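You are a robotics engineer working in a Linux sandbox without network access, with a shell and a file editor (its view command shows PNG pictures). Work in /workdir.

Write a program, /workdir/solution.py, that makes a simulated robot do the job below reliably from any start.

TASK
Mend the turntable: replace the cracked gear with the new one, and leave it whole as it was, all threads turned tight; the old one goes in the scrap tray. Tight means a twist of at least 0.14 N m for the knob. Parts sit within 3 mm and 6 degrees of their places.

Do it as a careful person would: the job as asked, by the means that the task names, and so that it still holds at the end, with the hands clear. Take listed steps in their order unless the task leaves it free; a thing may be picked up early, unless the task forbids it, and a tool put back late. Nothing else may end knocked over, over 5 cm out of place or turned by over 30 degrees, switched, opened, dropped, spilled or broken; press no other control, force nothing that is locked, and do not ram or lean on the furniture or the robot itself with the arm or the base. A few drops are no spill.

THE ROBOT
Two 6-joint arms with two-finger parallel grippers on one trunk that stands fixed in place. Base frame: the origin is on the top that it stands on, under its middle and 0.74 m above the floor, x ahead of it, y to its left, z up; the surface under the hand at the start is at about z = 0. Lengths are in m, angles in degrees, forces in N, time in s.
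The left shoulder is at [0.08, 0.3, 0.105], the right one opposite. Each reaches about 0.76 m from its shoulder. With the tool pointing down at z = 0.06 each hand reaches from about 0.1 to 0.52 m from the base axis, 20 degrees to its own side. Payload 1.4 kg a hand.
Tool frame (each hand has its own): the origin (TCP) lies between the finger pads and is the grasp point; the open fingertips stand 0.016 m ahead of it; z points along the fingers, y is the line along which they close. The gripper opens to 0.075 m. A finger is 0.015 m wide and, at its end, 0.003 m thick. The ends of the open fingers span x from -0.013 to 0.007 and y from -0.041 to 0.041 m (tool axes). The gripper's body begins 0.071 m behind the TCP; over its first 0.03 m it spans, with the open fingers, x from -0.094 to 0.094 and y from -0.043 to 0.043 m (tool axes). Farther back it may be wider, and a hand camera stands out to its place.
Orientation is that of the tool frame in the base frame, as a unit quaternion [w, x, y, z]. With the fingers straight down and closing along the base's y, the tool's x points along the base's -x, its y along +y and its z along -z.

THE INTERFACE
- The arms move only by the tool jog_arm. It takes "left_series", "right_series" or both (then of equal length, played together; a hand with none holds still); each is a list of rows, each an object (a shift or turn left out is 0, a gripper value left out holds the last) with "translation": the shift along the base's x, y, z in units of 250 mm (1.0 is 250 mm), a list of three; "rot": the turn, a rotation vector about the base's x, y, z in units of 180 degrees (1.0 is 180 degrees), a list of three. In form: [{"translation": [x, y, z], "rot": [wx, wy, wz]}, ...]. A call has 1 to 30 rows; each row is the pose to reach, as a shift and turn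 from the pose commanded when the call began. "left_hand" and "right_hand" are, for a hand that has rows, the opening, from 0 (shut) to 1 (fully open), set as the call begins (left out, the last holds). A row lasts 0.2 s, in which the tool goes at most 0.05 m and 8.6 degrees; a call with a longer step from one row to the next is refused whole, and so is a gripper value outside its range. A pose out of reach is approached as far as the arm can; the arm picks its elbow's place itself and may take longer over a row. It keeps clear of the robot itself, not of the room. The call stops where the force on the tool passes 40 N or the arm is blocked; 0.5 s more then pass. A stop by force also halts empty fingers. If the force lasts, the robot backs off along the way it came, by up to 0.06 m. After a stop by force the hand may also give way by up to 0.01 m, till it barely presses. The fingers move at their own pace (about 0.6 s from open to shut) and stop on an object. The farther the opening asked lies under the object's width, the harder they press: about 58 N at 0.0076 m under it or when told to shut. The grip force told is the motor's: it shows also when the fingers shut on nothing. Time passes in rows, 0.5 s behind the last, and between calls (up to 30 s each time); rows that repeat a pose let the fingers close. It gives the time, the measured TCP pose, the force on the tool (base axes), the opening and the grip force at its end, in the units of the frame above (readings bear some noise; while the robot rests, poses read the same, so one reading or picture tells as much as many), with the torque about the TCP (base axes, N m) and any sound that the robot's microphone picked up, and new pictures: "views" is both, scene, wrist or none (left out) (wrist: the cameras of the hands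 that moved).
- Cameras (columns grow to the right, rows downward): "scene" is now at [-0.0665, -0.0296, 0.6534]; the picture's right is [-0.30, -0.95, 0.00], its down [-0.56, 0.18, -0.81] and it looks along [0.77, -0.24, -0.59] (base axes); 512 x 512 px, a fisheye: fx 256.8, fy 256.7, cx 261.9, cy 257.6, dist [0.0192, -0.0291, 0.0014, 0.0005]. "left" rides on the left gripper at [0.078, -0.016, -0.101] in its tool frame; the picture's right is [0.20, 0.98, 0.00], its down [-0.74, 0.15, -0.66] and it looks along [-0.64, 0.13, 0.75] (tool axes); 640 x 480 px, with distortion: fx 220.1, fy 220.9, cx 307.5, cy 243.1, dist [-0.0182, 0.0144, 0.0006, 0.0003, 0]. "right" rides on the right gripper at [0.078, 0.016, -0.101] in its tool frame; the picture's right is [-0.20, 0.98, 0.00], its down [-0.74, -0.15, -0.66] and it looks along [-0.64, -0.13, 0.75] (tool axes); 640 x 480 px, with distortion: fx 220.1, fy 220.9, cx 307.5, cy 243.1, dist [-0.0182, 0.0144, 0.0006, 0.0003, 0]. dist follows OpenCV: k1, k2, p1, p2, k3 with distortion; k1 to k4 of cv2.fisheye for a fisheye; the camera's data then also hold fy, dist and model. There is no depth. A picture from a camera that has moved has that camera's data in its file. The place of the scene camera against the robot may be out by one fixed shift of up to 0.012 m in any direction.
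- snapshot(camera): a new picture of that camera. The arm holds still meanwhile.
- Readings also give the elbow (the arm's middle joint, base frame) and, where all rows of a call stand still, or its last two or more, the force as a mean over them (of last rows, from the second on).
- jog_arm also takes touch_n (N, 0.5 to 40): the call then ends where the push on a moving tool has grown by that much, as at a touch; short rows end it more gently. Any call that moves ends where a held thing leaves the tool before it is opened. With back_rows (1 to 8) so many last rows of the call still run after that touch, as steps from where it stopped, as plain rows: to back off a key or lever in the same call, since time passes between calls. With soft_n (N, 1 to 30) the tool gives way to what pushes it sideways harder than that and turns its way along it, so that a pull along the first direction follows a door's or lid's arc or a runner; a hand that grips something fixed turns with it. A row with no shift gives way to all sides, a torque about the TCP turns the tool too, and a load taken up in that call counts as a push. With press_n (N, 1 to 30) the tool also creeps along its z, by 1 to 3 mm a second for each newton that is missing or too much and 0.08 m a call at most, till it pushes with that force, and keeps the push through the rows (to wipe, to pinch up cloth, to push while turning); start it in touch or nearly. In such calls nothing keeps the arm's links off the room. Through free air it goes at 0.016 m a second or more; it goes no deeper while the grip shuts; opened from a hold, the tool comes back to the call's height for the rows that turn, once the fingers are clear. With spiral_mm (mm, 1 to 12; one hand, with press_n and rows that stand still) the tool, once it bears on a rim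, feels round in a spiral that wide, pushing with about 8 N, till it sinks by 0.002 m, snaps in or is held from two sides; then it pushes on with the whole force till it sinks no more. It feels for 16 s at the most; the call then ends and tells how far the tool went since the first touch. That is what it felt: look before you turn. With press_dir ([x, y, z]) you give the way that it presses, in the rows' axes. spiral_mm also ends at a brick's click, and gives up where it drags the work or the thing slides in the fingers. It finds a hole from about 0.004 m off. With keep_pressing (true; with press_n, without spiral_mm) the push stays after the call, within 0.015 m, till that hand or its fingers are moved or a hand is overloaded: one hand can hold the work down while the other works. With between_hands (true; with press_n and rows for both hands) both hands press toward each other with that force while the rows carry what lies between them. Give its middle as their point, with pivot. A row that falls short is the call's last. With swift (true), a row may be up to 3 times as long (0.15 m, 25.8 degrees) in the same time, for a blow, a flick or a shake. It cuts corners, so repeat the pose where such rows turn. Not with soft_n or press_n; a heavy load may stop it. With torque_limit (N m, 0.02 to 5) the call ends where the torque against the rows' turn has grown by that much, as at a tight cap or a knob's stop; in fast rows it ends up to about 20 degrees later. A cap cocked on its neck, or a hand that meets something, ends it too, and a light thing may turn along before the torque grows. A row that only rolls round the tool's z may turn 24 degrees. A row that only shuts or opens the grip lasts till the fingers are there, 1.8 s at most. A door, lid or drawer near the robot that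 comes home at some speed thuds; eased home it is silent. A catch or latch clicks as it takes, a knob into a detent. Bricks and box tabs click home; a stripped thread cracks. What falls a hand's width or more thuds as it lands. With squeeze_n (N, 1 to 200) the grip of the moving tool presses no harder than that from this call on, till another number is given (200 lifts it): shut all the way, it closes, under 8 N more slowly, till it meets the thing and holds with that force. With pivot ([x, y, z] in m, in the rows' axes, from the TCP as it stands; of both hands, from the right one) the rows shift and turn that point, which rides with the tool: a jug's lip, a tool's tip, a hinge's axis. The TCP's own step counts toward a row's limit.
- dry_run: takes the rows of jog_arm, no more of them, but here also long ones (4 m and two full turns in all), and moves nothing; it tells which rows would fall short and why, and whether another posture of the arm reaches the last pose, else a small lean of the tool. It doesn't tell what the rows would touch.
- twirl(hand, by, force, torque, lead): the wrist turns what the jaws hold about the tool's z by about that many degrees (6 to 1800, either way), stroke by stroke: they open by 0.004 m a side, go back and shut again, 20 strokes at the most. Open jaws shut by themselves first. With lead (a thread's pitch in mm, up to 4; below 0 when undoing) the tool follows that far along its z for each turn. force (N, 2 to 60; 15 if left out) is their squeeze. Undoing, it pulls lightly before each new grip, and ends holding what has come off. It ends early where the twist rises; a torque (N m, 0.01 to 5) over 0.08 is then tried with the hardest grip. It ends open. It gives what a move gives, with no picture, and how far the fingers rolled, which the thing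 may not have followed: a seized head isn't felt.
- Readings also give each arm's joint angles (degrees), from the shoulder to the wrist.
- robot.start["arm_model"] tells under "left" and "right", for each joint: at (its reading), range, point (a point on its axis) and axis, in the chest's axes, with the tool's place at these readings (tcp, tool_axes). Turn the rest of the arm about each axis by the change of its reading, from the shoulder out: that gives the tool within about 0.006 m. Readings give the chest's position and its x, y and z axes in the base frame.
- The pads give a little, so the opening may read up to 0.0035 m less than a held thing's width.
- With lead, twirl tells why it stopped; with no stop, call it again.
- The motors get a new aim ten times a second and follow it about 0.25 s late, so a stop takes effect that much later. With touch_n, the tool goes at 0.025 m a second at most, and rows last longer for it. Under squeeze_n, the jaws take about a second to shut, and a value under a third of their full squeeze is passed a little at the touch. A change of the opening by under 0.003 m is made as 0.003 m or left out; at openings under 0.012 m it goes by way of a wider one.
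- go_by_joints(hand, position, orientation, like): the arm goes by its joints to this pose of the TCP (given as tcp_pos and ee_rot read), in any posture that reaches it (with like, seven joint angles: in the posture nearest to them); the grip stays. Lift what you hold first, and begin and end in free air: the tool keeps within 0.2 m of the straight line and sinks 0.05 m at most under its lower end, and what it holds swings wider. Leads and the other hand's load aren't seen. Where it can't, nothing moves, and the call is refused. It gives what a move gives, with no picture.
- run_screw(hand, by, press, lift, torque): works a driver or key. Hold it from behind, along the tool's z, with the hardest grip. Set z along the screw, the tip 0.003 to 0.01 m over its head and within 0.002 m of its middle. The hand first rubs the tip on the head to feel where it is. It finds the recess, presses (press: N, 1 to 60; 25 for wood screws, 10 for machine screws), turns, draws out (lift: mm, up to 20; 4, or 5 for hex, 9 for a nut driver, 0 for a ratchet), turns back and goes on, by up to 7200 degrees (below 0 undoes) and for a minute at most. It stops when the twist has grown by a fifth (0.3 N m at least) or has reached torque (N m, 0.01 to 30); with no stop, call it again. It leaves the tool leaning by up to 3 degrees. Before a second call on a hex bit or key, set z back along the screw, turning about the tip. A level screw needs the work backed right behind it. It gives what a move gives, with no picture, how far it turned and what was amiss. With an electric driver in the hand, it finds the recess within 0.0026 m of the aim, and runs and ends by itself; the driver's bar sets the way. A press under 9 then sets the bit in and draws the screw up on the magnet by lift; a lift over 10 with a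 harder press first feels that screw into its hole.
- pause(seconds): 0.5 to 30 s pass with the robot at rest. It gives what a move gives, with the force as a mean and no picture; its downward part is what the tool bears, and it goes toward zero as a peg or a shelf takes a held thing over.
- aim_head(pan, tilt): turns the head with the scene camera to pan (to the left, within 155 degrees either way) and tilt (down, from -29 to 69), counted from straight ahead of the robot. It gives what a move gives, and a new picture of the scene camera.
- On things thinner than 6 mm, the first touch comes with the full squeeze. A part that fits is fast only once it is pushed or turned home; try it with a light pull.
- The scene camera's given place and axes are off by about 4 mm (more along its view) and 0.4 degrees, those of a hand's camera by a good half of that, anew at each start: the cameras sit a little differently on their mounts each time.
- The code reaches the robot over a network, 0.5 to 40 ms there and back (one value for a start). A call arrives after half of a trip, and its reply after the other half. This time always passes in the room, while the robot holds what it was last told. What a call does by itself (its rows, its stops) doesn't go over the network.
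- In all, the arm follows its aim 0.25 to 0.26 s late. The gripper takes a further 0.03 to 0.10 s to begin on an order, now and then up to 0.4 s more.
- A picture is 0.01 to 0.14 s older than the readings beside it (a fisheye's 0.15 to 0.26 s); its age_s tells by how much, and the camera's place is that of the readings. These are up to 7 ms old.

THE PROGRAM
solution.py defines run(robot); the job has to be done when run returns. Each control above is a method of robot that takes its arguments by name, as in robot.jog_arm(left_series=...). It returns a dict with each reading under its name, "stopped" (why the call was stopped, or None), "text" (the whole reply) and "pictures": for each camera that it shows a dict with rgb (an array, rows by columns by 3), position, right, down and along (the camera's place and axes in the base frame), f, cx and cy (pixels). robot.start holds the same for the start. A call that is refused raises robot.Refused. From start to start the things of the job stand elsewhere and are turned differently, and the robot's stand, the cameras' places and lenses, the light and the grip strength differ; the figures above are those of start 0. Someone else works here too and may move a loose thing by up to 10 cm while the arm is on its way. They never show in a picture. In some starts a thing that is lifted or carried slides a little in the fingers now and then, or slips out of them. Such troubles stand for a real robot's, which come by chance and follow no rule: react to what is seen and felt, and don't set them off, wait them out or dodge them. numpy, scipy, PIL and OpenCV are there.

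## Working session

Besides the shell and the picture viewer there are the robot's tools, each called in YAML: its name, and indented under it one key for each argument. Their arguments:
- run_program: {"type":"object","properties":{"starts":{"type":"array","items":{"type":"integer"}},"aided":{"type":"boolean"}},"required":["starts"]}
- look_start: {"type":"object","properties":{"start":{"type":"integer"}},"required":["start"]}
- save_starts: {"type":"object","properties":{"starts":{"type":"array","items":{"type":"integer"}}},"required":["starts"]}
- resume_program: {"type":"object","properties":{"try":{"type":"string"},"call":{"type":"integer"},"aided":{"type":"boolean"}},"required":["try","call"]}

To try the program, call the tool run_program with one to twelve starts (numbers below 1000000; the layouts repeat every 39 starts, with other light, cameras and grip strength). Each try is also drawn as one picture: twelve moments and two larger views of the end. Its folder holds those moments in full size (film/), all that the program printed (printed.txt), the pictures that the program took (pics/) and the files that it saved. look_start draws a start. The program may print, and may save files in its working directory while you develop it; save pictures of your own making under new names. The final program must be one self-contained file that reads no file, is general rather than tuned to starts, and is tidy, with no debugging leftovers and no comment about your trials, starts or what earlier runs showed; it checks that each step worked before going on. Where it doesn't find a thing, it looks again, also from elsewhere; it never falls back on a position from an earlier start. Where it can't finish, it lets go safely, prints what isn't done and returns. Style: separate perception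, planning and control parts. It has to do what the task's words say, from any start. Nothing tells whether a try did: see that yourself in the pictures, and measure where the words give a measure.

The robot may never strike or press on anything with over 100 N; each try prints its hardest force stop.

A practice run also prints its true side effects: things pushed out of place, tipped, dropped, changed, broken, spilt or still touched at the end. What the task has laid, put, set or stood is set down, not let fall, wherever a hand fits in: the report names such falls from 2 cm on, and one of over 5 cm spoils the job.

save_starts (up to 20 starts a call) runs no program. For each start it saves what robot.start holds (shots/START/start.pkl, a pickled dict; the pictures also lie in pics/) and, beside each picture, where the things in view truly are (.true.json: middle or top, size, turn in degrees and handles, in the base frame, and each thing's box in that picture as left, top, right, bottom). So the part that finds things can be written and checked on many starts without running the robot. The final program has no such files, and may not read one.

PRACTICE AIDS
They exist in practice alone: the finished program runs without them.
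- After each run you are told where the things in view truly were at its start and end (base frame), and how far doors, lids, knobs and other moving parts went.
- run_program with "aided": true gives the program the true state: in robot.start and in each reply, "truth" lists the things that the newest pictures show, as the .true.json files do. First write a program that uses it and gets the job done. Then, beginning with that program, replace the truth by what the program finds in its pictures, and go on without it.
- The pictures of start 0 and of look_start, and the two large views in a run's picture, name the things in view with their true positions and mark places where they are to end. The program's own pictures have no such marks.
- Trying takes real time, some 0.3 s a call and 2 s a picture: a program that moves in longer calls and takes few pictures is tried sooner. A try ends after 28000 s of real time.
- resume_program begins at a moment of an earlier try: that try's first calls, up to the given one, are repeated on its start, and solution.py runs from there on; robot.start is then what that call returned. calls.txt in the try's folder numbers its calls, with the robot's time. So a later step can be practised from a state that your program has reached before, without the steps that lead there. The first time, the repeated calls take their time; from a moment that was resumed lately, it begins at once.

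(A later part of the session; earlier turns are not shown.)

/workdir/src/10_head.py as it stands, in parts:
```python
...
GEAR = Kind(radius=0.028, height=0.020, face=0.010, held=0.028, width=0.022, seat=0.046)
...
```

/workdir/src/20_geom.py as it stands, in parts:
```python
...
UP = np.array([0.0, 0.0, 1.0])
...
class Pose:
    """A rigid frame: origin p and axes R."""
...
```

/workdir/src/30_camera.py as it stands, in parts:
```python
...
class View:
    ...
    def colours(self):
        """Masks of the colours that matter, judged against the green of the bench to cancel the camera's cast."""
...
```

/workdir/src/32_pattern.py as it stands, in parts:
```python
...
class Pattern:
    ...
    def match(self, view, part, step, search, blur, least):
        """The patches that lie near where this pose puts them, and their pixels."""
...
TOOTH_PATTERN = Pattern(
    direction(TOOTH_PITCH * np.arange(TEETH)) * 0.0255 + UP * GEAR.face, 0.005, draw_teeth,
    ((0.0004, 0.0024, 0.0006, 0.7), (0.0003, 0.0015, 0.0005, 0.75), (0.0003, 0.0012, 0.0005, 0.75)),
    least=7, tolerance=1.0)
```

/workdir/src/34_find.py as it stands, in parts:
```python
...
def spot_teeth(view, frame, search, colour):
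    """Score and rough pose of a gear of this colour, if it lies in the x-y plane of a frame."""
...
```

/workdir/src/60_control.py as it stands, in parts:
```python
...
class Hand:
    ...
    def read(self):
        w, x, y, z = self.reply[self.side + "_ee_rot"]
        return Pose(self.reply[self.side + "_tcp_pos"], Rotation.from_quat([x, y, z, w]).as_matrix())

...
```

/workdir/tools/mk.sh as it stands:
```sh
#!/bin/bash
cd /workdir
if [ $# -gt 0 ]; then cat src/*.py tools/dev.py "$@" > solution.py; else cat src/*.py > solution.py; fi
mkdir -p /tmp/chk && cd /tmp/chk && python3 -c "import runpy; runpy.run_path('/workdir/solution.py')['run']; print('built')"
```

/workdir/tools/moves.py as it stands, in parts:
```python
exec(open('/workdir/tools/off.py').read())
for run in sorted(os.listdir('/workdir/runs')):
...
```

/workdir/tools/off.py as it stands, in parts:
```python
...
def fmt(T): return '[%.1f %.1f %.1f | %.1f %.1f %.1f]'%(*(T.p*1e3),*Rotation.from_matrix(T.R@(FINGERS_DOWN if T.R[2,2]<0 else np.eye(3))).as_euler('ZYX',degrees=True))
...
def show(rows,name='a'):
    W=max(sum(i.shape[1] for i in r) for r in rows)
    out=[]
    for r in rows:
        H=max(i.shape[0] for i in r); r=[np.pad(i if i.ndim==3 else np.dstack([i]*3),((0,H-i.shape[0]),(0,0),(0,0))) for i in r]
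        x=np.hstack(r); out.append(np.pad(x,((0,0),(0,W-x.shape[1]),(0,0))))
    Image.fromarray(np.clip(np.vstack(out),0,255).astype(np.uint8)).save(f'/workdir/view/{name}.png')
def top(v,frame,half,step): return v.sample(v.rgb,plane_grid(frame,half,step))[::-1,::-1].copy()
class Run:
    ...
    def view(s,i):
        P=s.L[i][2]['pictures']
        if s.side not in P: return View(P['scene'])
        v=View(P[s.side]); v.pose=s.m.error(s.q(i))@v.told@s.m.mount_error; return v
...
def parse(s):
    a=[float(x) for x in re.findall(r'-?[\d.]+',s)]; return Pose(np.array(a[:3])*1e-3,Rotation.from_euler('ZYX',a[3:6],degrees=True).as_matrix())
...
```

run_program:
  starts: [7,8,131,132,133,134,135,136,137,138,139,140]

```text
start 7: the simulator could not run this start; take another

start 8: the simulator could not run this start; take another

start 131: the program ran to its end; ended at 398 s after 287 calls; force stops 0; side effects: none; picture: runs/034_start131/film.png
truly, at the start (base frame, m): new gear middle [0.154, -0.161, 0.01], turned 87.0 degrees; marker platter middle [0.277, -0.1, 0.077], turned -90.0 degrees; knob middle [0.277, -0.1, 0.098], turned -90.0 degrees; scrap tray top [0.292, -0.294, 0.004], turned -89.0 degrees; scrap tray middle [0.292, -0.294, 0.014], turned -89.0 degrees; leaflet middle [0.54, -0.082, 0.133], turned -85.0 degrees; rubber pad middle [0.367, -0.535, 0.012], turned -75.0 degrees; toothed rack middle [0.282, -0.576, 0.017], turned -85.0 degrees; pinion middle [0.217, -0.54, 0.009], turned 0.0 degrees; gripper finger middle [0.377, -0.615, 0.043], turned -100.0 degrees; servo middle [0.215, -0.62, 0.025], turned -78.0 degrees
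truly, at the end (base frame, m): idler wheel middle [0.277, -0.136, 0.047], turned -90.0 degrees; marker platter middle [0.277, -0.1, 0.077], turned -90.0 degrees; knob middle [0.277, -0.1, 0.098], turned -32.0 degrees; cracked gear middle [0.291, -0.294, 0.014], turned -120.0 degrees; scrap tray top [0.292, -0.294, 0.004], turned -89.0 degrees; scrap tray middle [0.292, -0.294, 0.014], turned -89.0 degrees; rubber pad middle [0.367, -0.535, 0.012], turned -75.0 degrees; pinion middle [0.217, -0.54, 0.009], turned 0.0 degrees; toothed rack middle [0.282, -0.576, 0.017], turned -85.0 degrees; leaflet middle [0.54, -0.082, 0.133], turned -85.0 degrees; gripper finger middle [0.377, -0.615, 0.043], turned -100.0 degrees; servo middle [0.215, -0.62, 0.025], turned -78.0 degrees
The turntable is mended.

start 132: the program ran to its end; ended at 389 s after 278 calls; force stops 0; side effects: none; picture: runs/034_start132/film.png
truly, at the start (base frame, m): new gear middle [0.155, -0.115, 0.01], turned 45.0 degrees; marker platter middle [0.277, -0.1, 0.077], turned -90.0 degrees; knob middle [0.277, -0.1, 0.098], turned -90.0 degrees; scrap tray top [0.29, -0.312, 0.004], turned -60.0 degrees; scrap tray middle [0.29, -0.312, 0.014], turned -60.0 degrees; rubber pad middle [0.367, -0.535, 0.012], turned -75.0 degrees; leaflet middle [0.556, -0.051, 0.133], turned -87.0 degrees; toothed rack middle [0.282, -0.576, 0.017], turned -85.0 degrees; pinion middle [0.217, -0.54, 0.009], turned 0.0 degrees; gripper finger middle [0.377, -0.615, 0.043], turned -100.0 degrees; servo middle [0.215, -0.62, 0.025], turned -78.0 degrees
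truly, at the end (base frame, m): idler wheel middle [0.277, -0.136, 0.047], turned -90.0 degrees; marker platter middle [0.277, -0.1, 0.077], turned -90.0 degrees; knob middle [0.277, -0.1, 0.098], turned -35.0 degrees; cracked gear middle [0.287, -0.313, 0.014], turned -136.0 degrees; scrap tray top [0.29, -0.312, 0.004], turned -60.0 degrees; scrap tray middle [0.29, -0.312, 0.014], turned -60.0 degrees; rubber pad middle [0.367, -0.535, 0.012], turned -75.0 degrees; pinion middle [0.217, -0.54, 0.009], turned 0.0 degrees; toothed rack middle [0.282, -0.576, 0.017], turned -85.0 degrees; gripper finger middle [0.377, -0.615, 0.043], turned -100.0 degrees; servo middle [0.215, -0.62, 0.025], turned -78.0 degrees; leaflet middle [0.556, -0.051, 0.133], turned -87.0 degrees
The turntable is mended.

start 133: the program ran to its end; ended at 387 s after 276 calls; force stops 0; side effects: none; picture: runs/034_start133/film.png
truly, at the start (base frame, m): new gear middle [0.313, -0.391, 0.01], turned 50.0 degrees; marker platter middle [0.267, -0.158, 0.077], turned -45.0 degrees; knob middle [0.267, -0.158, 0.098], turned -45.0 degrees; scrap tray top [0.457, -0.339, 0.004], turned 153.0 degrees; scrap tray middle [0.457, -0.339, 0.014], turned 153.0 degrees; pinion middle [0.535, -0.511, 0.009], turned 45.0 degrees; rubber pad middle [0.638, -0.402, 0.012], turned -30.0 degrees; leaflet middle [0.583, -0.027, 0.133], turned -40.0 degrees; servo middle [0.591, -0.569, 0.025], turned -33.0 degrees; gripper finger middle [0.701, -0.451, 0.043], turned -55.0 degrees
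truly, at the end (base frame, m): marker platter middle [0.266, -0.158, 0.077], turned -45.0 degrees; knob middle [0.267, -0.158, 0.098], turned 102.0 degrees; cracked gear middle [0.456, -0.335, 0.014], turned -84.0 degrees; scrap tray top [0.457, -0.339, 0.004], turned 153.0 degrees; scrap tray middle [0.457, -0.339, 0.014], turned 153.0 degrees; leaflet middle [0.583, -0.027, 0.133], turned -40.0 degrees; rubber pad middle [0.638, -0.402, 0.012], turned -30.0 degrees; servo middle [0.591, -0.569, 0.025], turned -33.0 degrees
The turntable is mended.

start 134: the program ran to its end; ended at 399 s after 295 calls; force stops 0; side effects: none; picture: runs/034_start134/film.png
truly, at the start (base frame, m): new gear middle [0.163, -0.2, 0.01], turned 88.0 degrees; marker platter middle [0.277, -0.15, 0.077], turned -90.0 degrees; knob middle [0.277, -0.15, 0.098], turned -90.0 degrees; scrap tray top [0.315, -0.393, 0.004], turned -127.0 degrees; scrap tray middle [0.315, -0.393, 0.014], turned -127.0 degrees; leaflet middle [0.547, -0.056, 0.133], turned -83.0 degrees; rubber pad middle [0.367, -0.585, 0.012], turned -75.0 degrees; toothed rack middle [0.282, -0.626, 0.017], turned -85.0 degrees; pinion middle [0.217, -0.59, 0.009], turned 0.0 degrees; gripper finger middle [0.377, -0.665, 0.043], turned -100.0 degrees; servo middle [0.215, -0.67, 0.025], turned -78.0 degrees
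truly, at the end (base frame, m): idler wheel middle [0.277, -0.186, 0.047], turned -90.0 degrees; marker platter middle [0.277, -0.15, 0.077], turned -90.0 degrees; knob middle [0.277, -0.15, 0.098], turned -31.0 degrees; cracked gear middle [0.317, -0.393, 0.014], turned -141.0 degrees; scrap tray top [0.315, -0.393, 0.004], turned -127.0 degrees; scrap tray middle [0.315, -0.393, 0.014], turned -127.0 degrees; rubber pad middle [0.367, -0.585, 0.012], turned -75.0 degrees; pinion middle [0.217, -0.59, 0.009], turned 0.0 degrees; toothed rack middle [0.282, -0.626, 0.017], turned -85.0 degrees; leaflet middle [0.547, -0.056, 0.133], turned -83.0 degrees; gripper finger middle [0.377, -0.665, 0.043], turned -100.0 degrees; servo middle [0.215, -0.67, 0.025], turned -78.0 degrees
Trouble at 'fit the platter': the platter slipped out of the fingers.
The turntable is mended.

start 135: the program ran to its end; ended at 390 s after 272 calls; force stops 0; side effects: none; picture: runs/034_start135/film.png
truly, at the start (base frame, m): new gear middle [0.088, -0.141, 0.01], turned -91.0 degrees; marker platter middle [0.227, -0.1, 0.077], turned -90.0 degrees; knob middle [0.227, -0.1, 0.098], turned -90.0 degrees; scrap tray top [0.282, -0.262, 0.004], turned 24.0 degrees; leaflet middle [0.553, -0.227, 0.133], turned -87.0 degrees; scrap tray middle [0.282, -0.262, 0.014], turned 24.0 degrees; rubber pad middle [0.317, -0.535, 0.012], turned -75.0 degrees; gripper finger middle [0.327, -0.615, 0.043], turned -100.0 degrees; toothed rack middle [0.232, -0.576, 0.017], turned -85.0 degrees; pinion middle [0.167, -0.54, 0.009], turned 0.0 degrees; servo middle [0.165, -0.62, 0.025], turned -78.0 degrees
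truly, at the end (base frame, m): idler wheel middle [0.227, -0.136, 0.047], turned -90.0 degrees; marker platter middle [0.227, -0.1, 0.077], turned -90.0 degrees; knob middle [0.227, -0.1, 0.098], turned 60.0 degrees; cracked gear middle [0.284, -0.268, 0.014], turned -135.0 degrees; scrap tray top [0.282, -0.262, 0.004], turned 24.0 degrees; scrap tray middle [0.282, -0.262, 0.014], turned 24.0 degrees; leaflet middle [0.553, -0.227, 0.133], turned -87.0 degrees; rubber pad middle [0.317, -0.535, 0.012], turned -75.0 degrees; toothed rack middle [0.232, -0.576, 0.017], turned -85.0 degrees; pinion middle [0.167, -0.54, 0.009], turned 0.0 degrees; gripper finger middle [0.327, -0.615, 0.043], turned -100.0 degrees; servo middle [0.165, -0.62, 0.025], turned -78.0 degrees
The turntable is mended.

start 136: the program ran to its end; ended at 395 s after 282 calls; force stops 0; side effects: none; picture: runs/034_start136/film.png
truly, at the start (base frame, m): new gear middle [0.215, -0.222, 0.01], turned -149.0 degrees; marker platter middle [0.277, -0.1, 0.077], turned -90.0 degrees; knob middle [0.277, -0.1, 0.098], turned -90.0 degrees; scrap tray top [0.369, -0.283, 0.004], turned -88.0 degrees; scrap tray middle [0.369, -0.283, 0.014], turned -88.0 degrees; rubber pad middle [0.367, -0.535, 0.012], turned -75.0 degrees; toothed rack middle [0.282, -0.576, 0.017], turned -85.0 degrees; leaflet middle [0.562, -0.015, 0.133], turned -97.0 degrees; pinion middle [0.217, -0.54, 0.009], turned 0.0 degrees; gripper finger middle [0.377, -0.615, 0.043], turned -100.0 degrees; servo middle [0.215, -0.62, 0.025], turned -78.0 degrees
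truly, at the end (base frame, m): idler wheel middle [0.277, -0.136, 0.047], turned -90.0 degrees; marker platter middle [0.277, -0.1, 0.077], turned -90.0 degrees; knob middle [0.277, -0.1, 0.098], turned 28.0 degrees; cracked gear middle [0.368, -0.287, 0.014], turned -144.0 degrees; scrap tray top [0.369, -0.283, 0.004], turned -88.0 degrees; scrap tray middle [0.369, -0.283, 0.014], turned -88.0 degrees; rubber pad middle [0.367, -0.535, 0.012], turned -75.0 degrees; pinion middle [0.217, -0.54, 0.009], turned 0.0 degrees; toothed rack middle [0.282, -0.576, 0.017], turned -85.0 degrees; leaflet middle [0.562, -0.015, 0.133], turned -97.0 degrees; gripper finger middle [0.377, -0.615, 0.043], turned -100.0 degrees; servo middle [0.215, -0.62, 0.025], turned -78.0 degrees
The turntable is mended.

start 137: the program ran to its end; ended at 399 s after 288 calls; force stops 0; side effects: none; picture: runs/034_start137/film.png
truly, at the start (base frame, m): new gear middle [0.358, -0.44, 0.01], turned -140.0 degrees; marker platter middle [0.267, -0.158, 0.077], turned -45.0 degrees; knob middle [0.267, -0.158, 0.098], turned -45.0 degrees; scrap tray top [0.43, -0.263, 0.004], turned -55.0 degrees; scrap tray middle [0.43, -0.263, 0.014], turned -55.0 degrees; leaflet middle [0.475, -0.018, 0.133], turned -46.0 degrees; pinion middle [0.535, -0.511, 0.009], turned 45.0 degrees; rubber pad middle [0.638, -0.402, 0.012], turned -30.0 degrees; servo middle [0.591, -0.569, 0.025], turned -33.0 degrees; gripper finger middle [0.701, -0.451, 0.043], turned -55.0 degrees
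truly, at the end (base frame, m): marker platter middle [0.266, -0.158, 0.077], turned -45.0 degrees; knob middle [0.267, -0.158, 0.098], turned 100.0 degrees; cracked gear middle [0.438, -0.264, 0.014], turned -74.0 degrees; scrap tray top [0.43, -0.263, 0.004], turned -55.0 degrees; scrap tray middle [0.43, -0.263, 0.014], turned -55.0 degrees; leaflet middle [0.475, -0.018, 0.133], turned -46.0 degrees; pinion middle [0.535, -0.511, 0.009], turned 45.0 degrees; rubber pad middle [0.638, -0.402, 0.012], turned -30.0 degrees; servo middle [0.591, -0.569, 0.025], turned -33.0 degrees
The turntable is mended.

start 138: the program ran to its end; ended at 380 s after 277 calls; force stops 0; side effects: none; picture: runs/034_start138/film.png
truly, at the start (base frame, m): new gear middle [0.27, -0.319, 0.01], turned 36.0 degrees; marker platter middle [0.277, -0.1, 0.077], turned -90.0 degrees; knob middle [0.277, -0.1, 0.098], turned -90.0 degrees; scrap tray top [0.432, -0.293, 0.004], turned -75.0 degrees; scrap tray middle [0.432, -0.293, 0.014], turned -75.0 degrees; rubber pad middle [0.367, -0.535, 0.012], turned -75.0 degrees; leaflet middle [0.555, 0.019, 0.133], turned -76.0 degrees; toothed rack middle [0.282, -0.576, 0.017], turned -85.0 degrees; pinion middle [0.217, -0.54, 0.009], turned 0.0 degrees; gripper finger middle [0.377, -0.615, 0.043], turned -100.0 degrees; servo middle [0.215, -0.62, 0.025], turned -78.0 degrees
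truly, at the end (base frame, m): idler wheel middle [0.277, -0.136, 0.047], turned -90.0 degrees; marker platter middle [0.277, -0.1, 0.077], turned -90.0 degrees; knob middle [0.277, -0.1, 0.098], turned 58.0 degrees; cracked gear middle [0.436, -0.295, 0.014], turned -120.0 degrees; scrap tray top [0.432, -0.293, 0.004], turned -75.0 degrees; scrap tray middle [0.432, -0.293, 0.014], turned -75.0 degrees; rubber pad middle [0.367, -0.535, 0.012], turned -75.0 degrees; pinion middle [0.217, -0.54, 0.009], turned 0.0 degrees; toothed rack middle [0.282, -0.576, 0.017], turned -85.0 degrees; leaflet middle [0.555, 0.019, 0.133], turned -76.0 degrees; gripper finger middle [0.377, -0.615, 0.043], turned -100.0 degrees; servo middle [0.215, -0.62, 0.025], turned -78.0 degrees
The turntable is mended.

start 139: the program ran to its end; ended at 378 s after 277 calls; force stops 0; side effects: none; picture: runs/034_start139/film.png
truly, at the start (base frame, m): new gear middle [0.272, -0.373, 0.01], turned -149.0 degrees; marker platter middle [0.267, -0.158, 0.077], turned -45.0 degrees; knob middle [0.267, -0.158, 0.098], turned -45.0 degrees; scrap tray top [0.422, -0.285, 0.004], turned -78.0 degrees; scrap tray middle [0.422, -0.285, 0.014], turned -78.0 degrees; pinion middle [0.535, -0.511, 0.009], turned 45.0 degrees; rubber pad middle [0.638, -0.402, 0.012], turned -30.0 degrees; leaflet middle [0.535, -0.01, 0.133], turned -51.0 degrees; servo middle [0.591, -0.569, 0.025], turned -33.0 degrees
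truly, at the end (base frame, m): marker platter middle [0.266, -0.158, 0.077], turned -45.0 degrees; knob middle [0.267, -0.158, 0.098], turned 96.0 degrees; cracked gear middle [0.425, -0.285, 0.014], turned -90.0 degrees; scrap tray top [0.422, -0.285, 0.004], turned -78.0 degrees; scrap tray middle [0.422, -0.285, 0.014], turned -78.0 degrees; leaflet middle [0.535, -0.01, 0.133], turned -51.0 degrees; rubber pad middle [0.638, -0.402, 0.012], turned -30.0 degrees; servo middle [0.591, -0.569, 0.025], turned -33.0 degrees
The turntable is mended.

start 140: the program ran to its end; ended at 430 s after 315 calls; force stops 1, the hardest at 40 N; side effects: none; picture: runs/034_start140/film.png
truly, at the start (base frame, m): new gear middle [0.16, -0.189, 0.01], turned -113.0 degrees; marker platter middle [0.277, -0.1, 0.077], turned -90.0 degrees; knob middle [0.277, -0.1, 0.098], turned -90.0 degrees; scrap tray top [0.243, -0.378, 0.004], turned 86.0 degrees; scrap tray middle [0.243, -0.378, 0.014], turned 86.0 degrees; rubber pad middle [0.367, -0.535, 0.012], turned -75.0 degrees; toothed rack middle [0.282, -0.576, 0.017], turned -85.0 degrees; leaflet middle [0.545, -0.004, 0.133], turned -88.0 degrees; pinion middle [0.217, -0.54, 0.009], turned 0.0 degrees; gripper finger middle [0.377, -0.615, 0.043], turned -100.0 degrees; servo middle [0.215, -0.62, 0.025], turned -78.0 degrees
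truly, at the end (base frame, m): idler wheel middle [0.277, -0.136, 0.047], turned -91.0 degrees; marker platter middle [0.277, -0.1, 0.077], turned -90.0 degrees; knob middle [0.277, -0.1, 0.098], turned 25.0 degrees; cracked gear middle [0.241, -0.384, 0.014], turned -152.0 degrees; scrap tray top [0.243, -0.378, 0.004], turned 86.0 degrees; scrap tray middle [0.243, -0.378, 0.014], turned 86.0 degrees; rubber pad middle [0.367, -0.535, 0.012], turned -75.0 degrees; pinion middle [0.217, -0.54, 0.009], turned 0.0 degrees; toothed rack middle [0.282, -0.576, 0.017], turned -85.0 degrees; leaflet middle [0.545, -0.004, 0.133], turned -88.0 degrees; gripper finger middle [0.377, -0.615, 0.043], turned -100.0 degrees; servo middle [0.215, -0.62, 0.025], turned -78.0 degrees
Trouble at 'fit the new gear': the new gear doesn't sit in its place.
The turntable is mended.
```

View /workdir/runs/034_start140/film.png

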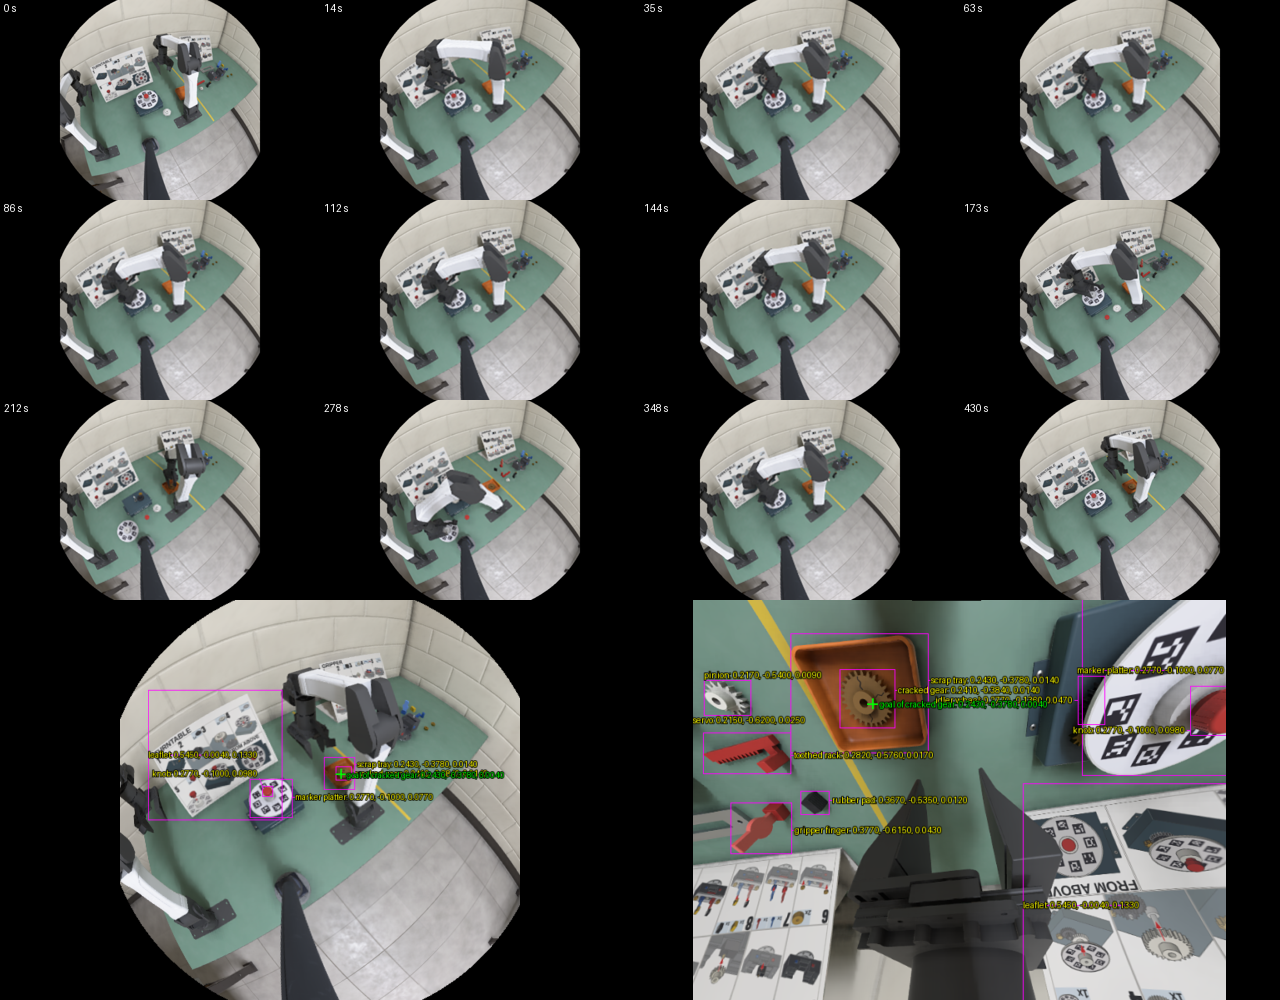

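```bash
cd /workdir && ls runs/034_start140 && head -5 runs/034_start140/calls.txt | cut -c1-250 && grep -n -i -E 'stop|force' runs/034_start140/calls.txt | cut -c1-200 | head -20; ls runs/034_start140/pics | grep png | tr '\n' ' '
```

```text
calls.txt
film
film.png
pics
printed.txt
solution.py
1 2.2 s aim_head
2 2.2 s snapshot
3 2.4 s snapshot
4 3.7 s jog_arm
5 3.8 s snapshot
000_left.png 000_right.png 000_scene.png 001_scene.png 002_scene.png 003_right.png 005_right.png 009_right.png 012_right.png 016_right.png 020_right.png 023_right.png 024_scene.png 029_right.png 031_right.png 130_right.png 131_scene.png 134_right.png 141_right.png 145_right.png 147_right.png 153_right.png 154_scene.png 157_right.png 164_right.png 168_right.png 170_right.png 178_right.png 179_scene.png 182_right.png 185_right.png 192_right.png 196_right.png 198_right.png 207_right.png 216_right.png 222_right.png 223_scene.png 224_right.png 232_right.png 234_right.png 242_right.png 248_right.png 252_right.png 255_right.png 262_right.png 269_right.png 273_right.png 275_right.png 283_right.png 350_right.png 
```

```bash
cd /workdir && sed -n 195,252p runs/034_start140/calls.txt | tr '\n' ';'; cat > /tmp/a.py <<'E'
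exec(open('/workdir/tools/off.py').read())
d='/workdir/runs/034_start140/pics/'
ims=[np.array(Image.open(d+f'{n}_right.png').convert('RGB'))[20:340,150:470] for n in (198,207,216,222,224,232,234,242,248,252)]
for im,n in zip(ims,(198,207,216,222,224,232,234,242,248,252)): pass
ims=[cv2.putText(np.ascontiguousarray(im),str(n),(5,20),0,0.6,(255,255,0),2) for im,n in zip(ims,(198,207,216,222,224,232,234,242,248,252))]
show([ims[:5],ims[5:]])
E
python3 /tmp/a.py
```

```text
195 248.9 s snapshot;196 249.3 s dry_run;197 249.3 s dry_run;198 249.4 s dry_run;199 249.4 s dry_run;200 249.5 s dry_run;201 249.7 s dry_run;202 251.7 s jog_arm;203 251.7 s snapshot;204 253.1 s jog_arm;205 253.2 s snapshot;206 255.0 s jog_arm;207 256.8 s jog_arm;208 258.1 s jog_arm;209 260.8 s jog_arm;210 260.9 s dry_run;211 263.4 s jog_arm;212 263.5 s snapshot;213 265.3 s jog_arm;214 267.1 s jog_arm;215 270.9 s jog_arm;216 271.9 s jog_arm;217 273.3 s jog_arm;218 273.4 s snapshot;219 274.4 s jog_arm;220 274.8 s dry_run;221 277.1 s jog_arm;222 277.2 s snapshot;223 278.4 s jog_arm;224 278.4 s snapshot;225 280.2 s jog_arm;226 282.0 s jog_arm;227 283.4 s jog_arm;228 286.0 s jog_arm;229 286.1 s dry_run;230 289.3 s jog_arm;231 289.3 s snapshot;232 291.1 s jog_arm;233 292.9 s jog_arm;234 295.8 s jog_arm;235 296.8 s jog_arm;236 298.2 s jog_arm;237 298.2 s snapshot;238 299.2 s jog_arm;239 299.6 s dry_run;240 301.6 s jog_arm;241 301.6 s snapshot;242 302.8 s jog_arm;243 302.8 s snapshot;244 304.6 s jog_arm;245 306.4 s jog_arm;246 308.0 s jog_arm;247 310.6 s jog_arm;248 310.8 s dry_run;249 313.3 s jog_arm;250 313.4 s snapshot;251 315.1 s jog_arm;252 316.9 s jog_arm;
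```

View /workdir/view/a.png

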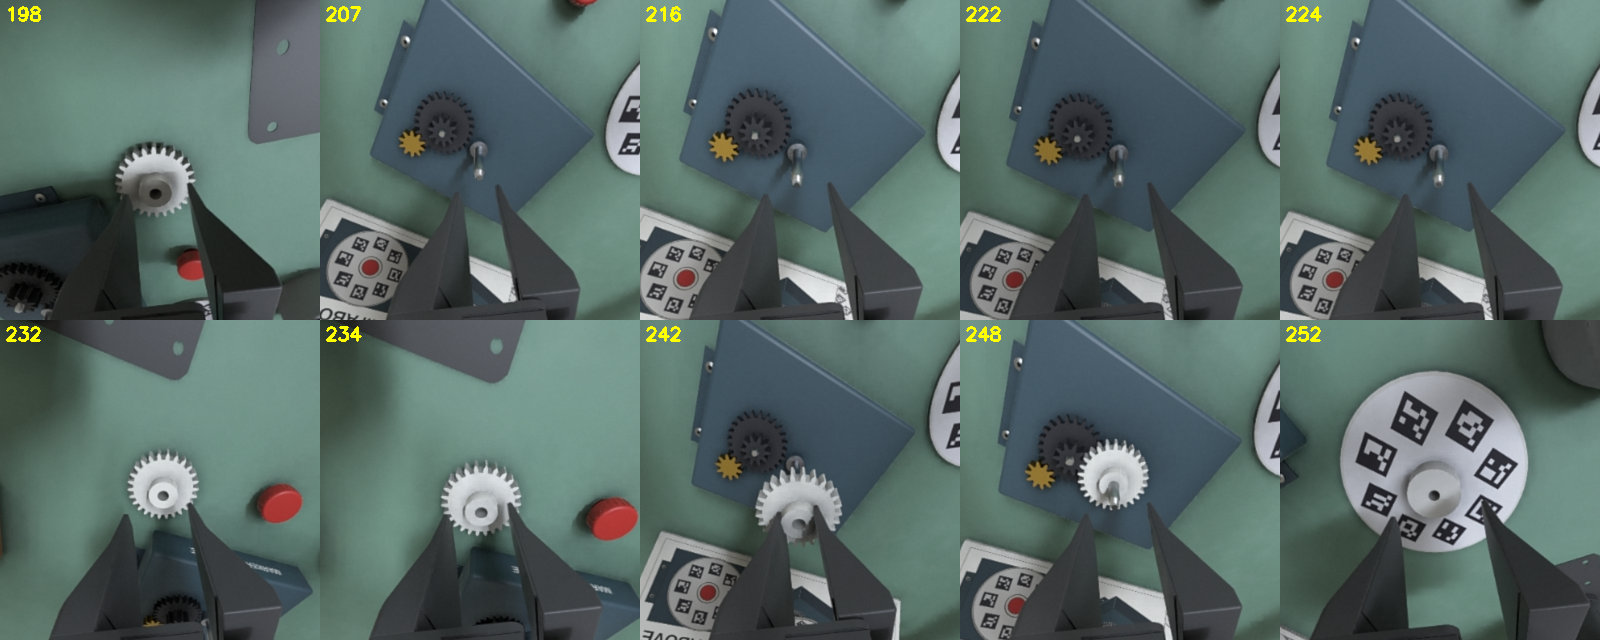

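```bash
cd /workdir && cat > solution.py <<'E'
def run(robot):
    print("\n".join(l for l in robot.start["text"].split("\n") if not l.startswith(("left","chest","head"))))
E
grep -hE '^> grip .* (True|False)' runs/02[678]_*/dev.txt | awk '{print $3,$4,$5}' | sed -E 's/ \[.*//' | sort | uniq -c; grep -hE 'hand=0(\.0)? ' runs/028_*/dev.txt | sed -E 's/.* w ([0-9.]+) ([-0-9.]+).*/\1 \2/' | awk '{printf "%d %d\n",$1,$2/5*1}' | sort -n | uniq -c | head -40
```

```text
     36 cracked gear True
    106 knob True
      1 new gear False
     42 new gear True
    110 platter True
      2 19 10
      4 19 11
      1 19 9
      6 20 10
     11 20 11
      1 20 9
     14 27 11
    109 28 10
    166 28 11
     25 28 9
      5 38 10
     13 38 11
      4 38 9
      1 39 10
      1 39 11
```

resume_program:
  try: "034_start140"
  call: 207

```text
start 140: the program ran to its end; ended at 257 s after 0 calls; force stops 1, the hardest at 40 N; side effects: turn gear is still touched; picture: runs/035_start140/film.png
truly, at the start (base frame, m): new gear middle [0.16, -0.189, 0.01], turned -113.0 degrees; marker platter middle [0.277, -0.1, 0.077], turned -90.0 degrees; knob middle [0.277, -0.1, 0.098], turned -90.0 degrees; scrap tray top [0.243, -0.378, 0.004], turned 86.0 degrees; scrap tray middle [0.243, -0.378, 0.014], turned 86.0 degrees; rubber pad middle [0.367, -0.535, 0.012], turned -75.0 degrees; toothed rack middle [0.282, -0.576, 0.017], turned -85.0 degrees; leaflet middle [0.545, -0.004, 0.133], turned -88.0 degrees; pinion middle [0.217, -0.54, 0.009], turned 0.0 degrees; gripper finger middle [0.377, -0.615, 0.043], turned -100.0 degrees; servo middle [0.215, -0.62, 0.025], turned -78.0 degrees
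truly, at the end (base frame, m): idler wheel middle [0.277, -0.136, 0.047], turned -90.0 degrees; new gear middle [0.162, -0.191, 0.01], turned -113.0 degrees; marker platter middle [0.144, 0.054, 0.011], turned -56.0 degrees; knob middle [0.143, -0.099, 0.011], turned -17.0 degrees; cracked gear middle [0.241, -0.384, 0.014], turned -152.0 degrees; scrap tray top [0.243, -0.378, 0.004], turned 86.0 degrees; scrap tray middle [0.243, -0.378, 0.014], turned 86.0 degrees; leaflet middle [0.545, -0.004, 0.133], turned -88.0 degrees; toothed rack middle [0.282, -0.576, 0.017], turned -85.0 degrees
time: 256.8
right_tcp_pos: [0.1622, -0.1968, 0.0268]
right_ee_rot: [-0.034, -0.271, 0.962, 0.003]
right_contact_force: [3.5, 0.5, 22.3]
right_moment: [0.07, -0.15, 0.07]
right_width: 0.0381
right_gripper_force: 0.1
right_joint angles: [40.3, -10.8, 0.0, 138.1, 56.0, 88.1, 8.8]
right_elbow: [0.0371, -0.3191, 0.3641]
right joints allow a turn about the tool's z of: [120.0, 0.0]
stops so far: 1, the hardest at 40 N
```

resume_program:
  try: "034_start140"
  call: 208

```text
start 140: the program ran to its end; ended at 258 s after 0 calls; force stops 0; side effects: turn gear is still touched; picture: runs/036_start140/film.png
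truly, at the start (base frame, m): new gear middle [0.16, -0.189, 0.01], turned -113.0 degrees; marker platter middle [0.277, -0.1, 0.077], turned -90.0 degrees; knob middle [0.277, -0.1, 0.098], turned -90.0 degrees; scrap tray top [0.243, -0.378, 0.004], turned 86.0 degrees; scrap tray middle [0.243, -0.378, 0.014], turned 86.0 degrees; rubber pad middle [0.367, -0.535, 0.012], turned -75.0 degrees; toothed rack middle [0.282, -0.576, 0.017], turned -85.0 degrees; leaflet middle [0.545, -0.004, 0.133], turned -88.0 degrees; pinion middle [0.217, -0.54, 0.009], turned 0.0 degrees; gripper finger middle [0.377, -0.615, 0.043], turned -100.0 degrees; servo middle [0.215, -0.62, 0.025], turned -78.0 degrees
truly, at the end (base frame, m): idler wheel middle [0.277, -0.136, 0.047], turned -90.0 degrees; new gear middle [0.162, -0.191, 0.01], turned -113.0 degrees; marker platter middle [0.144, 0.054, 0.011], turned -56.0 degrees; knob middle [0.143, -0.099, 0.011], turned -17.0 degrees; cracked gear middle [0.241, -0.384, 0.014], turned -152.0 degrees; scrap tray top [0.243, -0.378, 0.004], turned 86.0 degrees; scrap tray middle [0.243, -0.378, 0.014], turned 86.0 degrees; leaflet middle [0.545, -0.004, 0.133], turned -88.0 degrees; toothed rack middle [0.282, -0.576, 0.017], turned -85.0 degrees
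time: 258.1
right_tcp_pos: [0.162, -0.1975, 0.0265]
right_ee_rot: [-0.031, -0.271, 0.962, 0.004]
right_contact_force: [3.8, 1.9, 22.6]
right_mean force: [4.01, 1.83, 21.56]
right_moment: [-0.05, -0.1, 0.08]
right_width: 0.0206
right_gripper_force: 59.7
right_joint angles: [40.3, -11.3, 0.0, 138.4, 55.9, 88.1, 8.8]
right_elbow: [0.0359, -0.3198, 0.364]
right joints allow a turn about the tool's z of: [120.0, 0.0]
stops so far: 1, the hardest at 40 N
```

```bash
cd /workdir && sed -n 160,195p runs/034_start140/calls.txt | tr '\n' ';'; wc -l runs/034_start140/calls.txt; cat runs/034_start140/pics/198_right.json | head -c 600
```

```text
160 207.6 s jog_arm;161 208.6 s jog_arm;162 210.6 s jog_arm;163 211.5 s jog_arm;164 212.8 s jog_arm;165 212.8 s snapshot;166 213.6 s jog_arm;167 213.9 s dry_run;168 217.9 s jog_arm;169 217.9 s snapshot;170 219.3 s jog_arm;171 219.4 s snapshot;172 221.2 s jog_arm;173 223.0 s jog_arm;174 224.7 s jog_arm;175 225.6 s jog_arm;176 228.2 s jog_arm;177 228.3 s dry_run;178 230.9 s jog_arm;179 230.9 s snapshot;180 232.7 s jog_arm;181 234.5 s jog_arm;182 236.2 s jog_arm;183 238.0 s jog_arm;184 241.7 s jog_arm;185 242.7 s jog_arm;186 244.1 s jog_arm;187 244.1 s snapshot;188 245.2 s jog_arm;189 246.2 s jog_arm;190 247.1 s jog_arm;191 247.5 s dry_run;192 248.4 s jog_arm;193 248.5 s snapshot;194 248.8 s snapshot;195 248.9 s snapshot;315 runs/034_start140/calls.txt
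{"position": [0.157, -0.2728, 0.1432], "right": [-0.9851, 0.1586, 0.0665], "down": [0.1648, 0.7593, 0.6295], "along": [0.0494, 0.6311, -0.7741], "f": 220.1, "cx": 307.5, "cy": 243.1, "fy": 220.9, "dist": [-0.0182, 0.0144, 0.0006, 0.0003, 0], "model": "radial", "age_s": 0.046}
```

resume_program:
  try: "034_start140"
  call: 174

```text
start 140: the program ran to its end; ended at 225 s after 0 calls; force stops 0; side effects: turn gear is still touched; picture: runs/037_start140/film.png
truly, at the start (base frame, m): new gear middle [0.16, -0.189, 0.01], turned -113.0 degrees; marker platter middle [0.277, -0.1, 0.077], turned -90.0 degrees; knob middle [0.277, -0.1, 0.098], turned -90.0 degrees; scrap tray top [0.243, -0.378, 0.004], turned 86.0 degrees; scrap tray middle [0.243, -0.378, 0.014], turned 86.0 degrees; rubber pad middle [0.367, -0.535, 0.012], turned -75.0 degrees; toothed rack middle [0.282, -0.576, 0.017], turned -85.0 degrees; leaflet middle [0.545, -0.004, 0.133], turned -88.0 degrees; pinion middle [0.217, -0.54, 0.009], turned 0.0 degrees; gripper finger middle [0.377, -0.615, 0.043], turned -100.0 degrees; servo middle [0.215, -0.62, 0.025], turned -78.0 degrees
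truly, at the end (base frame, m): idler wheel middle [0.277, -0.136, 0.047], turned -90.0 degrees; new gear middle [0.16, -0.189, 0.01], turned -113.0 degrees; marker platter middle [0.144, 0.054, 0.011], turned -56.0 degrees; knob middle [0.143, -0.099, 0.011], turned -17.0 degrees; cracked gear middle [0.241, -0.384, 0.014], turned -152.0 degrees; scrap tray top [0.243, -0.378, 0.004], turned 86.0 degrees; scrap tray middle [0.243, -0.378, 0.014], turned 86.0 degrees; leaflet middle [0.545, -0.004, 0.133], turned -88.0 degrees
time: 224.7
right_tcp_pos: [0.1649, -0.1966, 0.0247]
right_ee_rot: [0.028, 0.727, -0.686, -0.012]
right_contact_force: [2.1, 2.4, 23.0]
right_moment: [0.15, 0.36, 0.08]
right_width: 0.0374
right_gripper_force: 0.1
right_joint angles: [53.5, -13.2, 0.0, 140.0, 56.3, 88.2, -39.9]
right_elbow: [0.0361, -0.3331, 0.3621]
right joints allow a turn about the tool's z of: [10.0, -80.0]
```

resume_program:
  try: "034_start140"
  call: 175

```text
start 140: the program ran to its end; ended at 226 s after 0 calls; force stops 1, the hardest at 40 N; side effects: turn gear is still touched; picture: runs/038_start140/film.png
truly, at the start (base frame, m): new gear middle [0.16, -0.189, 0.01], turned -113.0 degrees; marker platter middle [0.277, -0.1, 0.077], turned -90.0 degrees; knob middle [0.277, -0.1, 0.098], turned -90.0 degrees; scrap tray top [0.243, -0.378, 0.004], turned 86.0 degrees; scrap tray middle [0.243, -0.378, 0.014], turned 86.0 degrees; rubber pad middle [0.367, -0.535, 0.012], turned -75.0 degrees; toothed rack middle [0.282, -0.576, 0.017], turned -85.0 degrees; leaflet middle [0.545, -0.004, 0.133], turned -88.0 degrees; pinion middle [0.217, -0.54, 0.009], turned 0.0 degrees; gripper finger middle [0.377, -0.615, 0.043],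 turned -100.0 degrees; servo middle [0.215, -0.62, 0.025], turned -78.0 degrees
truly, at the end (base frame, m): idler wheel middle [0.277, -0.136, 0.047], turned -90.0 degrees; new gear middle [0.161, -0.192, 0.01], turned -113.0 degrees; marker platter middle [0.144, 0.054, 0.011], turned -56.0 degrees; knob middle [0.143, -0.099, 0.011], turned -17.0 degrees; cracked gear middle [0.241, -0.384, 0.014], turned -152.0 degrees; scrap tray top [0.243, -0.378, 0.004], turned 86.0 degrees; scrap tray middle [0.243, -0.378, 0.014], turned 86.0 degrees; leaflet middle [0.545, -0.004, 0.133], turned -88.0 degrees
time: 225.6
right_tcp_pos: [0.1654, -0.1985, 0.0262]
right_ee_rot: [0.029, 0.725, -0.688, -0.007]
right_contact_force: [-1.7, -0.7, 7.7]
right_mean force: [1.71, 3.16, 23.61]
right_moment: [0.07, -0.02, -0.01]
right_width: 0.0231
right_gripper_force: 0.1
right_joint angles: [53.6, -13.6, 0.0, 139.9, 56.8, 88.9, -39.4]
right_elbow: [0.0349, -0.3338, 0.362]
right joints allow a turn about the tool's z of: [10.0, -80.0]
stops so far: 1, the hardest at 40 N
stopped in row 1 (right hand): the force on the tool passed its limit at 40 N (the readings are from after the stop); the commanded pose is now the measured one
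```

```bash
cd /workdir && tools/mk.sh && grep -B6 -A3 -E '^> grip new gear False' runs/02[678]_*/dev.txt | cut -c1-210; cat > /tmp/a.py <<'E'
import glob,re,numpy as np
from collections import defaultdict
D=defaultdict(list)
for f in sorted(glob.glob('/workdir/runs/02[678]_*/dev.txt')):
    L=open(f).read().split('\n'); step=None; prev=None; seen=0
    for i,l in enumerate(L):
        if l.startswith('>> STEP'): step=re.sub(r' \d.*','',l[8:]); seen=0
        m=re.search(r'\[([-\d.]+) ([-\d.]+) ([-\d.]+) \|.*F \[([-\d.]+), ([-\d.]+), ([-\d.]+)\]',l)
        if m and l.startswith('  #'):
            if re.search(r'hand=0(\.0)? ',l) and not seen and prev:
                seen=1; D[step].append((prev[5],float(m.group(6)),prev[2],f[14:26]))
            prev=[float(x) for x in m.groups()]
for k,v in D.items():
    a=np.array([x[:3] for x in v]); print(k,len(v),'before',np.percentile(a[:,0],[0,25,50,75,90,100]).round(0),'after',np.percentile(a[:,1],[0,25,50,75,90,100]).round(0))
    print('   ',[(x[3],x[0],x[1],x[2]) for x in sorted(v,reverse=True)[:4]])
E
python3 /tmp/a.py
```

```text
built
runs/027_start70/dev.txt-  #167 214.5s series=6 [154.8 -193.3 34.7 | 155.5 1.4 0.0] F [1.5, -0.6, 2.0] Mz 0.06 w 37.7 0.1
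runs/027_start70/dev.txt-  #168 216.2s series=6 [155.7 -194.3 34.0 | 155.0 1.4 0.0] F [0.0, 0.1, 1.6] Mz 0.02 w 37.7 0.1
runs/027_start70/dev.txt-  #169 217.2s series=1 hand=0.0 [155.9 -194.1 34.0 | 155.0 1.4 -0.1] F [0.7, 1.8, 0.6] Mz 0.01 w 20.7 50.9
runs/027_start70/dev.txt-  #170 219.6s series=7 touch_n=25 [156.5 -192.5 73.2 | 155.2 1.4 -0.7] F [1.0, -0.9, -2.6] Mz 0.02 w 20.7 51.0
runs/027_start70/dev.txt-  #171 dry_run every row is in reach
runs/027_start70/dev.txt-  #172 223.2s series=15 [203.5 -85.9 145.6 | 61.5 -0.5 -1.6] F [-2.3, -4.2, -3.7] Mz 0.04 w 20.7 51.1
runs/027_start70/dev.txt:> grip new gear False [0.2 0.0 27.8 | 159.4 -0.2 0.1] at [200.7 -80.2 114.4 | -98.9 0.3 0.1] ([0.199, -0.084, 0.122], 149.0, 0)
runs/027_start70/dev.txt-  #174 225.0s series=6 [200.1 -89.9 129.4 | 60.7 0.8 -1.5] F [2.1, 4.5, 1.3] Mz 0.02 w 20.7 51.0
runs/027_start70/dev.txt-  #175 226.8s series=6 [201.5 -88.0 131.0 | 60.5 0.2 -1.6] F [2.1, 2.3, 1.6] Mz 0.07 w 20.7 50.6
runs/027_start70/dev.txt-  #176 228.5s series=6 [201.6 -87.1 130.4 | 60.6 0.0 -1.6] F [1.4, 2.3, 1.3] Mz 0.03 w 20.7 51.3
unscrew the knob 36 before [1. 2. 2. 2. 3. 3.] after [-1.  1.  2.  3.  4.  6.]
    [('026_start35/', 3.0, 3.4, 112.0), ('026_start70/', 3.0, 0.5, 112.9), ('028_start38/', 2.9, 1.8, 116.1), ('026_start41/', 2.8, 1.6, 110.5)]
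put the platter aside 36 before [0. 1. 2. 2. 2. 3.] after [-1.  0.  1.  3.  4.  6.]
    [('028_start118', 3.2, 3.7, 90.3), ('027_start107', 3.1, 5.1, 94.2), ('026_start50/', 2.5, 0.9, 95.6), ('027_start106', 2.5, 0.2, 91.1)]
grip the cracked gear 36 before [1. 2. 2. 2. 3. 5.] after [-0.  1.  3.  4.  4.  5.]
    [('027_start101', 4.6, 4.7, 73.1), ('028_start118', 4.3, 4.3, 74.1), ('027_start107', 3.1, 2.2, 75.4), ('027_start104', 2.9, 4.5, 72.5)]
fit the new gear 38 before [1. 2. 2. 3. 4. 9.] after [0. 2. 3. 5. 7. 8.]
    [('027_start101', 8.8, 7.5, 26.3), ('028_start114', 6.8, 3.7, 28.7), ('028_start113', 6.4, 6.8, 26.1), ('026_start37/', 4.0, 7.5, 26.1)]
fit the platter 38 before [-0.  2.  2.  3.  3.  5.] after [-0.  1.  3.  4.  5.  7.]
    [('026_start41/', 4.6, 5.1, 28.6), ('026_start37/', 3.2, 1.9, 28.0), ('026_start89/', 3.0, 0.8, 26.9), ('027_start38/', 2.9, 2.9, 28.5)]
screw the knob on tight 34 before [1. 2. 2. 3. 3. 3.] after [-1.  2.  3.  4.  5.  6.]
    [('027_start102', 3.0, 2.2, 29.6), ('027_start106', 3.0, 2.2, 23.2), ('026_start35/', 2.9, 3.6, 23.4), ('026_start70/', 2.9, 1.0, 24.7)]
put the cracked gear in the scrap tray 2 before [2. 2. 2. 2. 3. 3.] after [1. 1. 1. 1. 2. 2.]
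    [('026_start41/', 2.7, 1.7, 74.8), ('027_start41/', 1.8, 0.7, 74.2)]
```

```bash
cd /workdir && grep -hE 'series=6 \[' runs/02[678]_*/dev.txt | sed -E 's/.*F \[[-0-9.]+, [-0-9.]+, ([-0-9.]+)\].*/\1/' | sort -n | awk '{a[NR]=$1} END{print NR, a[1], a[int(NR/2)], a[int(NR*0.98)], a[NR-8],a[NR-5],a[NR-3],a[NR-2],a[NR-1],a[NR]}'; cat > /tmp/a.py <<'E'
exec(open('/workdir/tools/off.py').read())
run='027_start70'; R=Run(run); i=173; print(R.L[i][0]); v=R.view(i)
pose=parse('[200.7 -80.2 114.4 | -98.9 0.3 0.1]')
sc,g=spot_teeth(v,pose,0.015,'white'); print(sc,fmt(g))
for st in TOOTH_PATTERN.stages: print(len(TOOTH_PATTERN.match(v,g,*st)[0]))
show([[v.rgb,top(v,pose@Pose(UP*GEAR.face),0.045,0.0002),(v.colours['white']*255)]])
E
python3 /tmp/a.py
```

```text
695 -2.1 1.9 3.2 4.0 4.6 6.4 6.5 6.8 8.8
snapshot
0.25055992603302 [200.9 -80.6 114.4 | -99.1 0.3 0.1]
9
10
9
```

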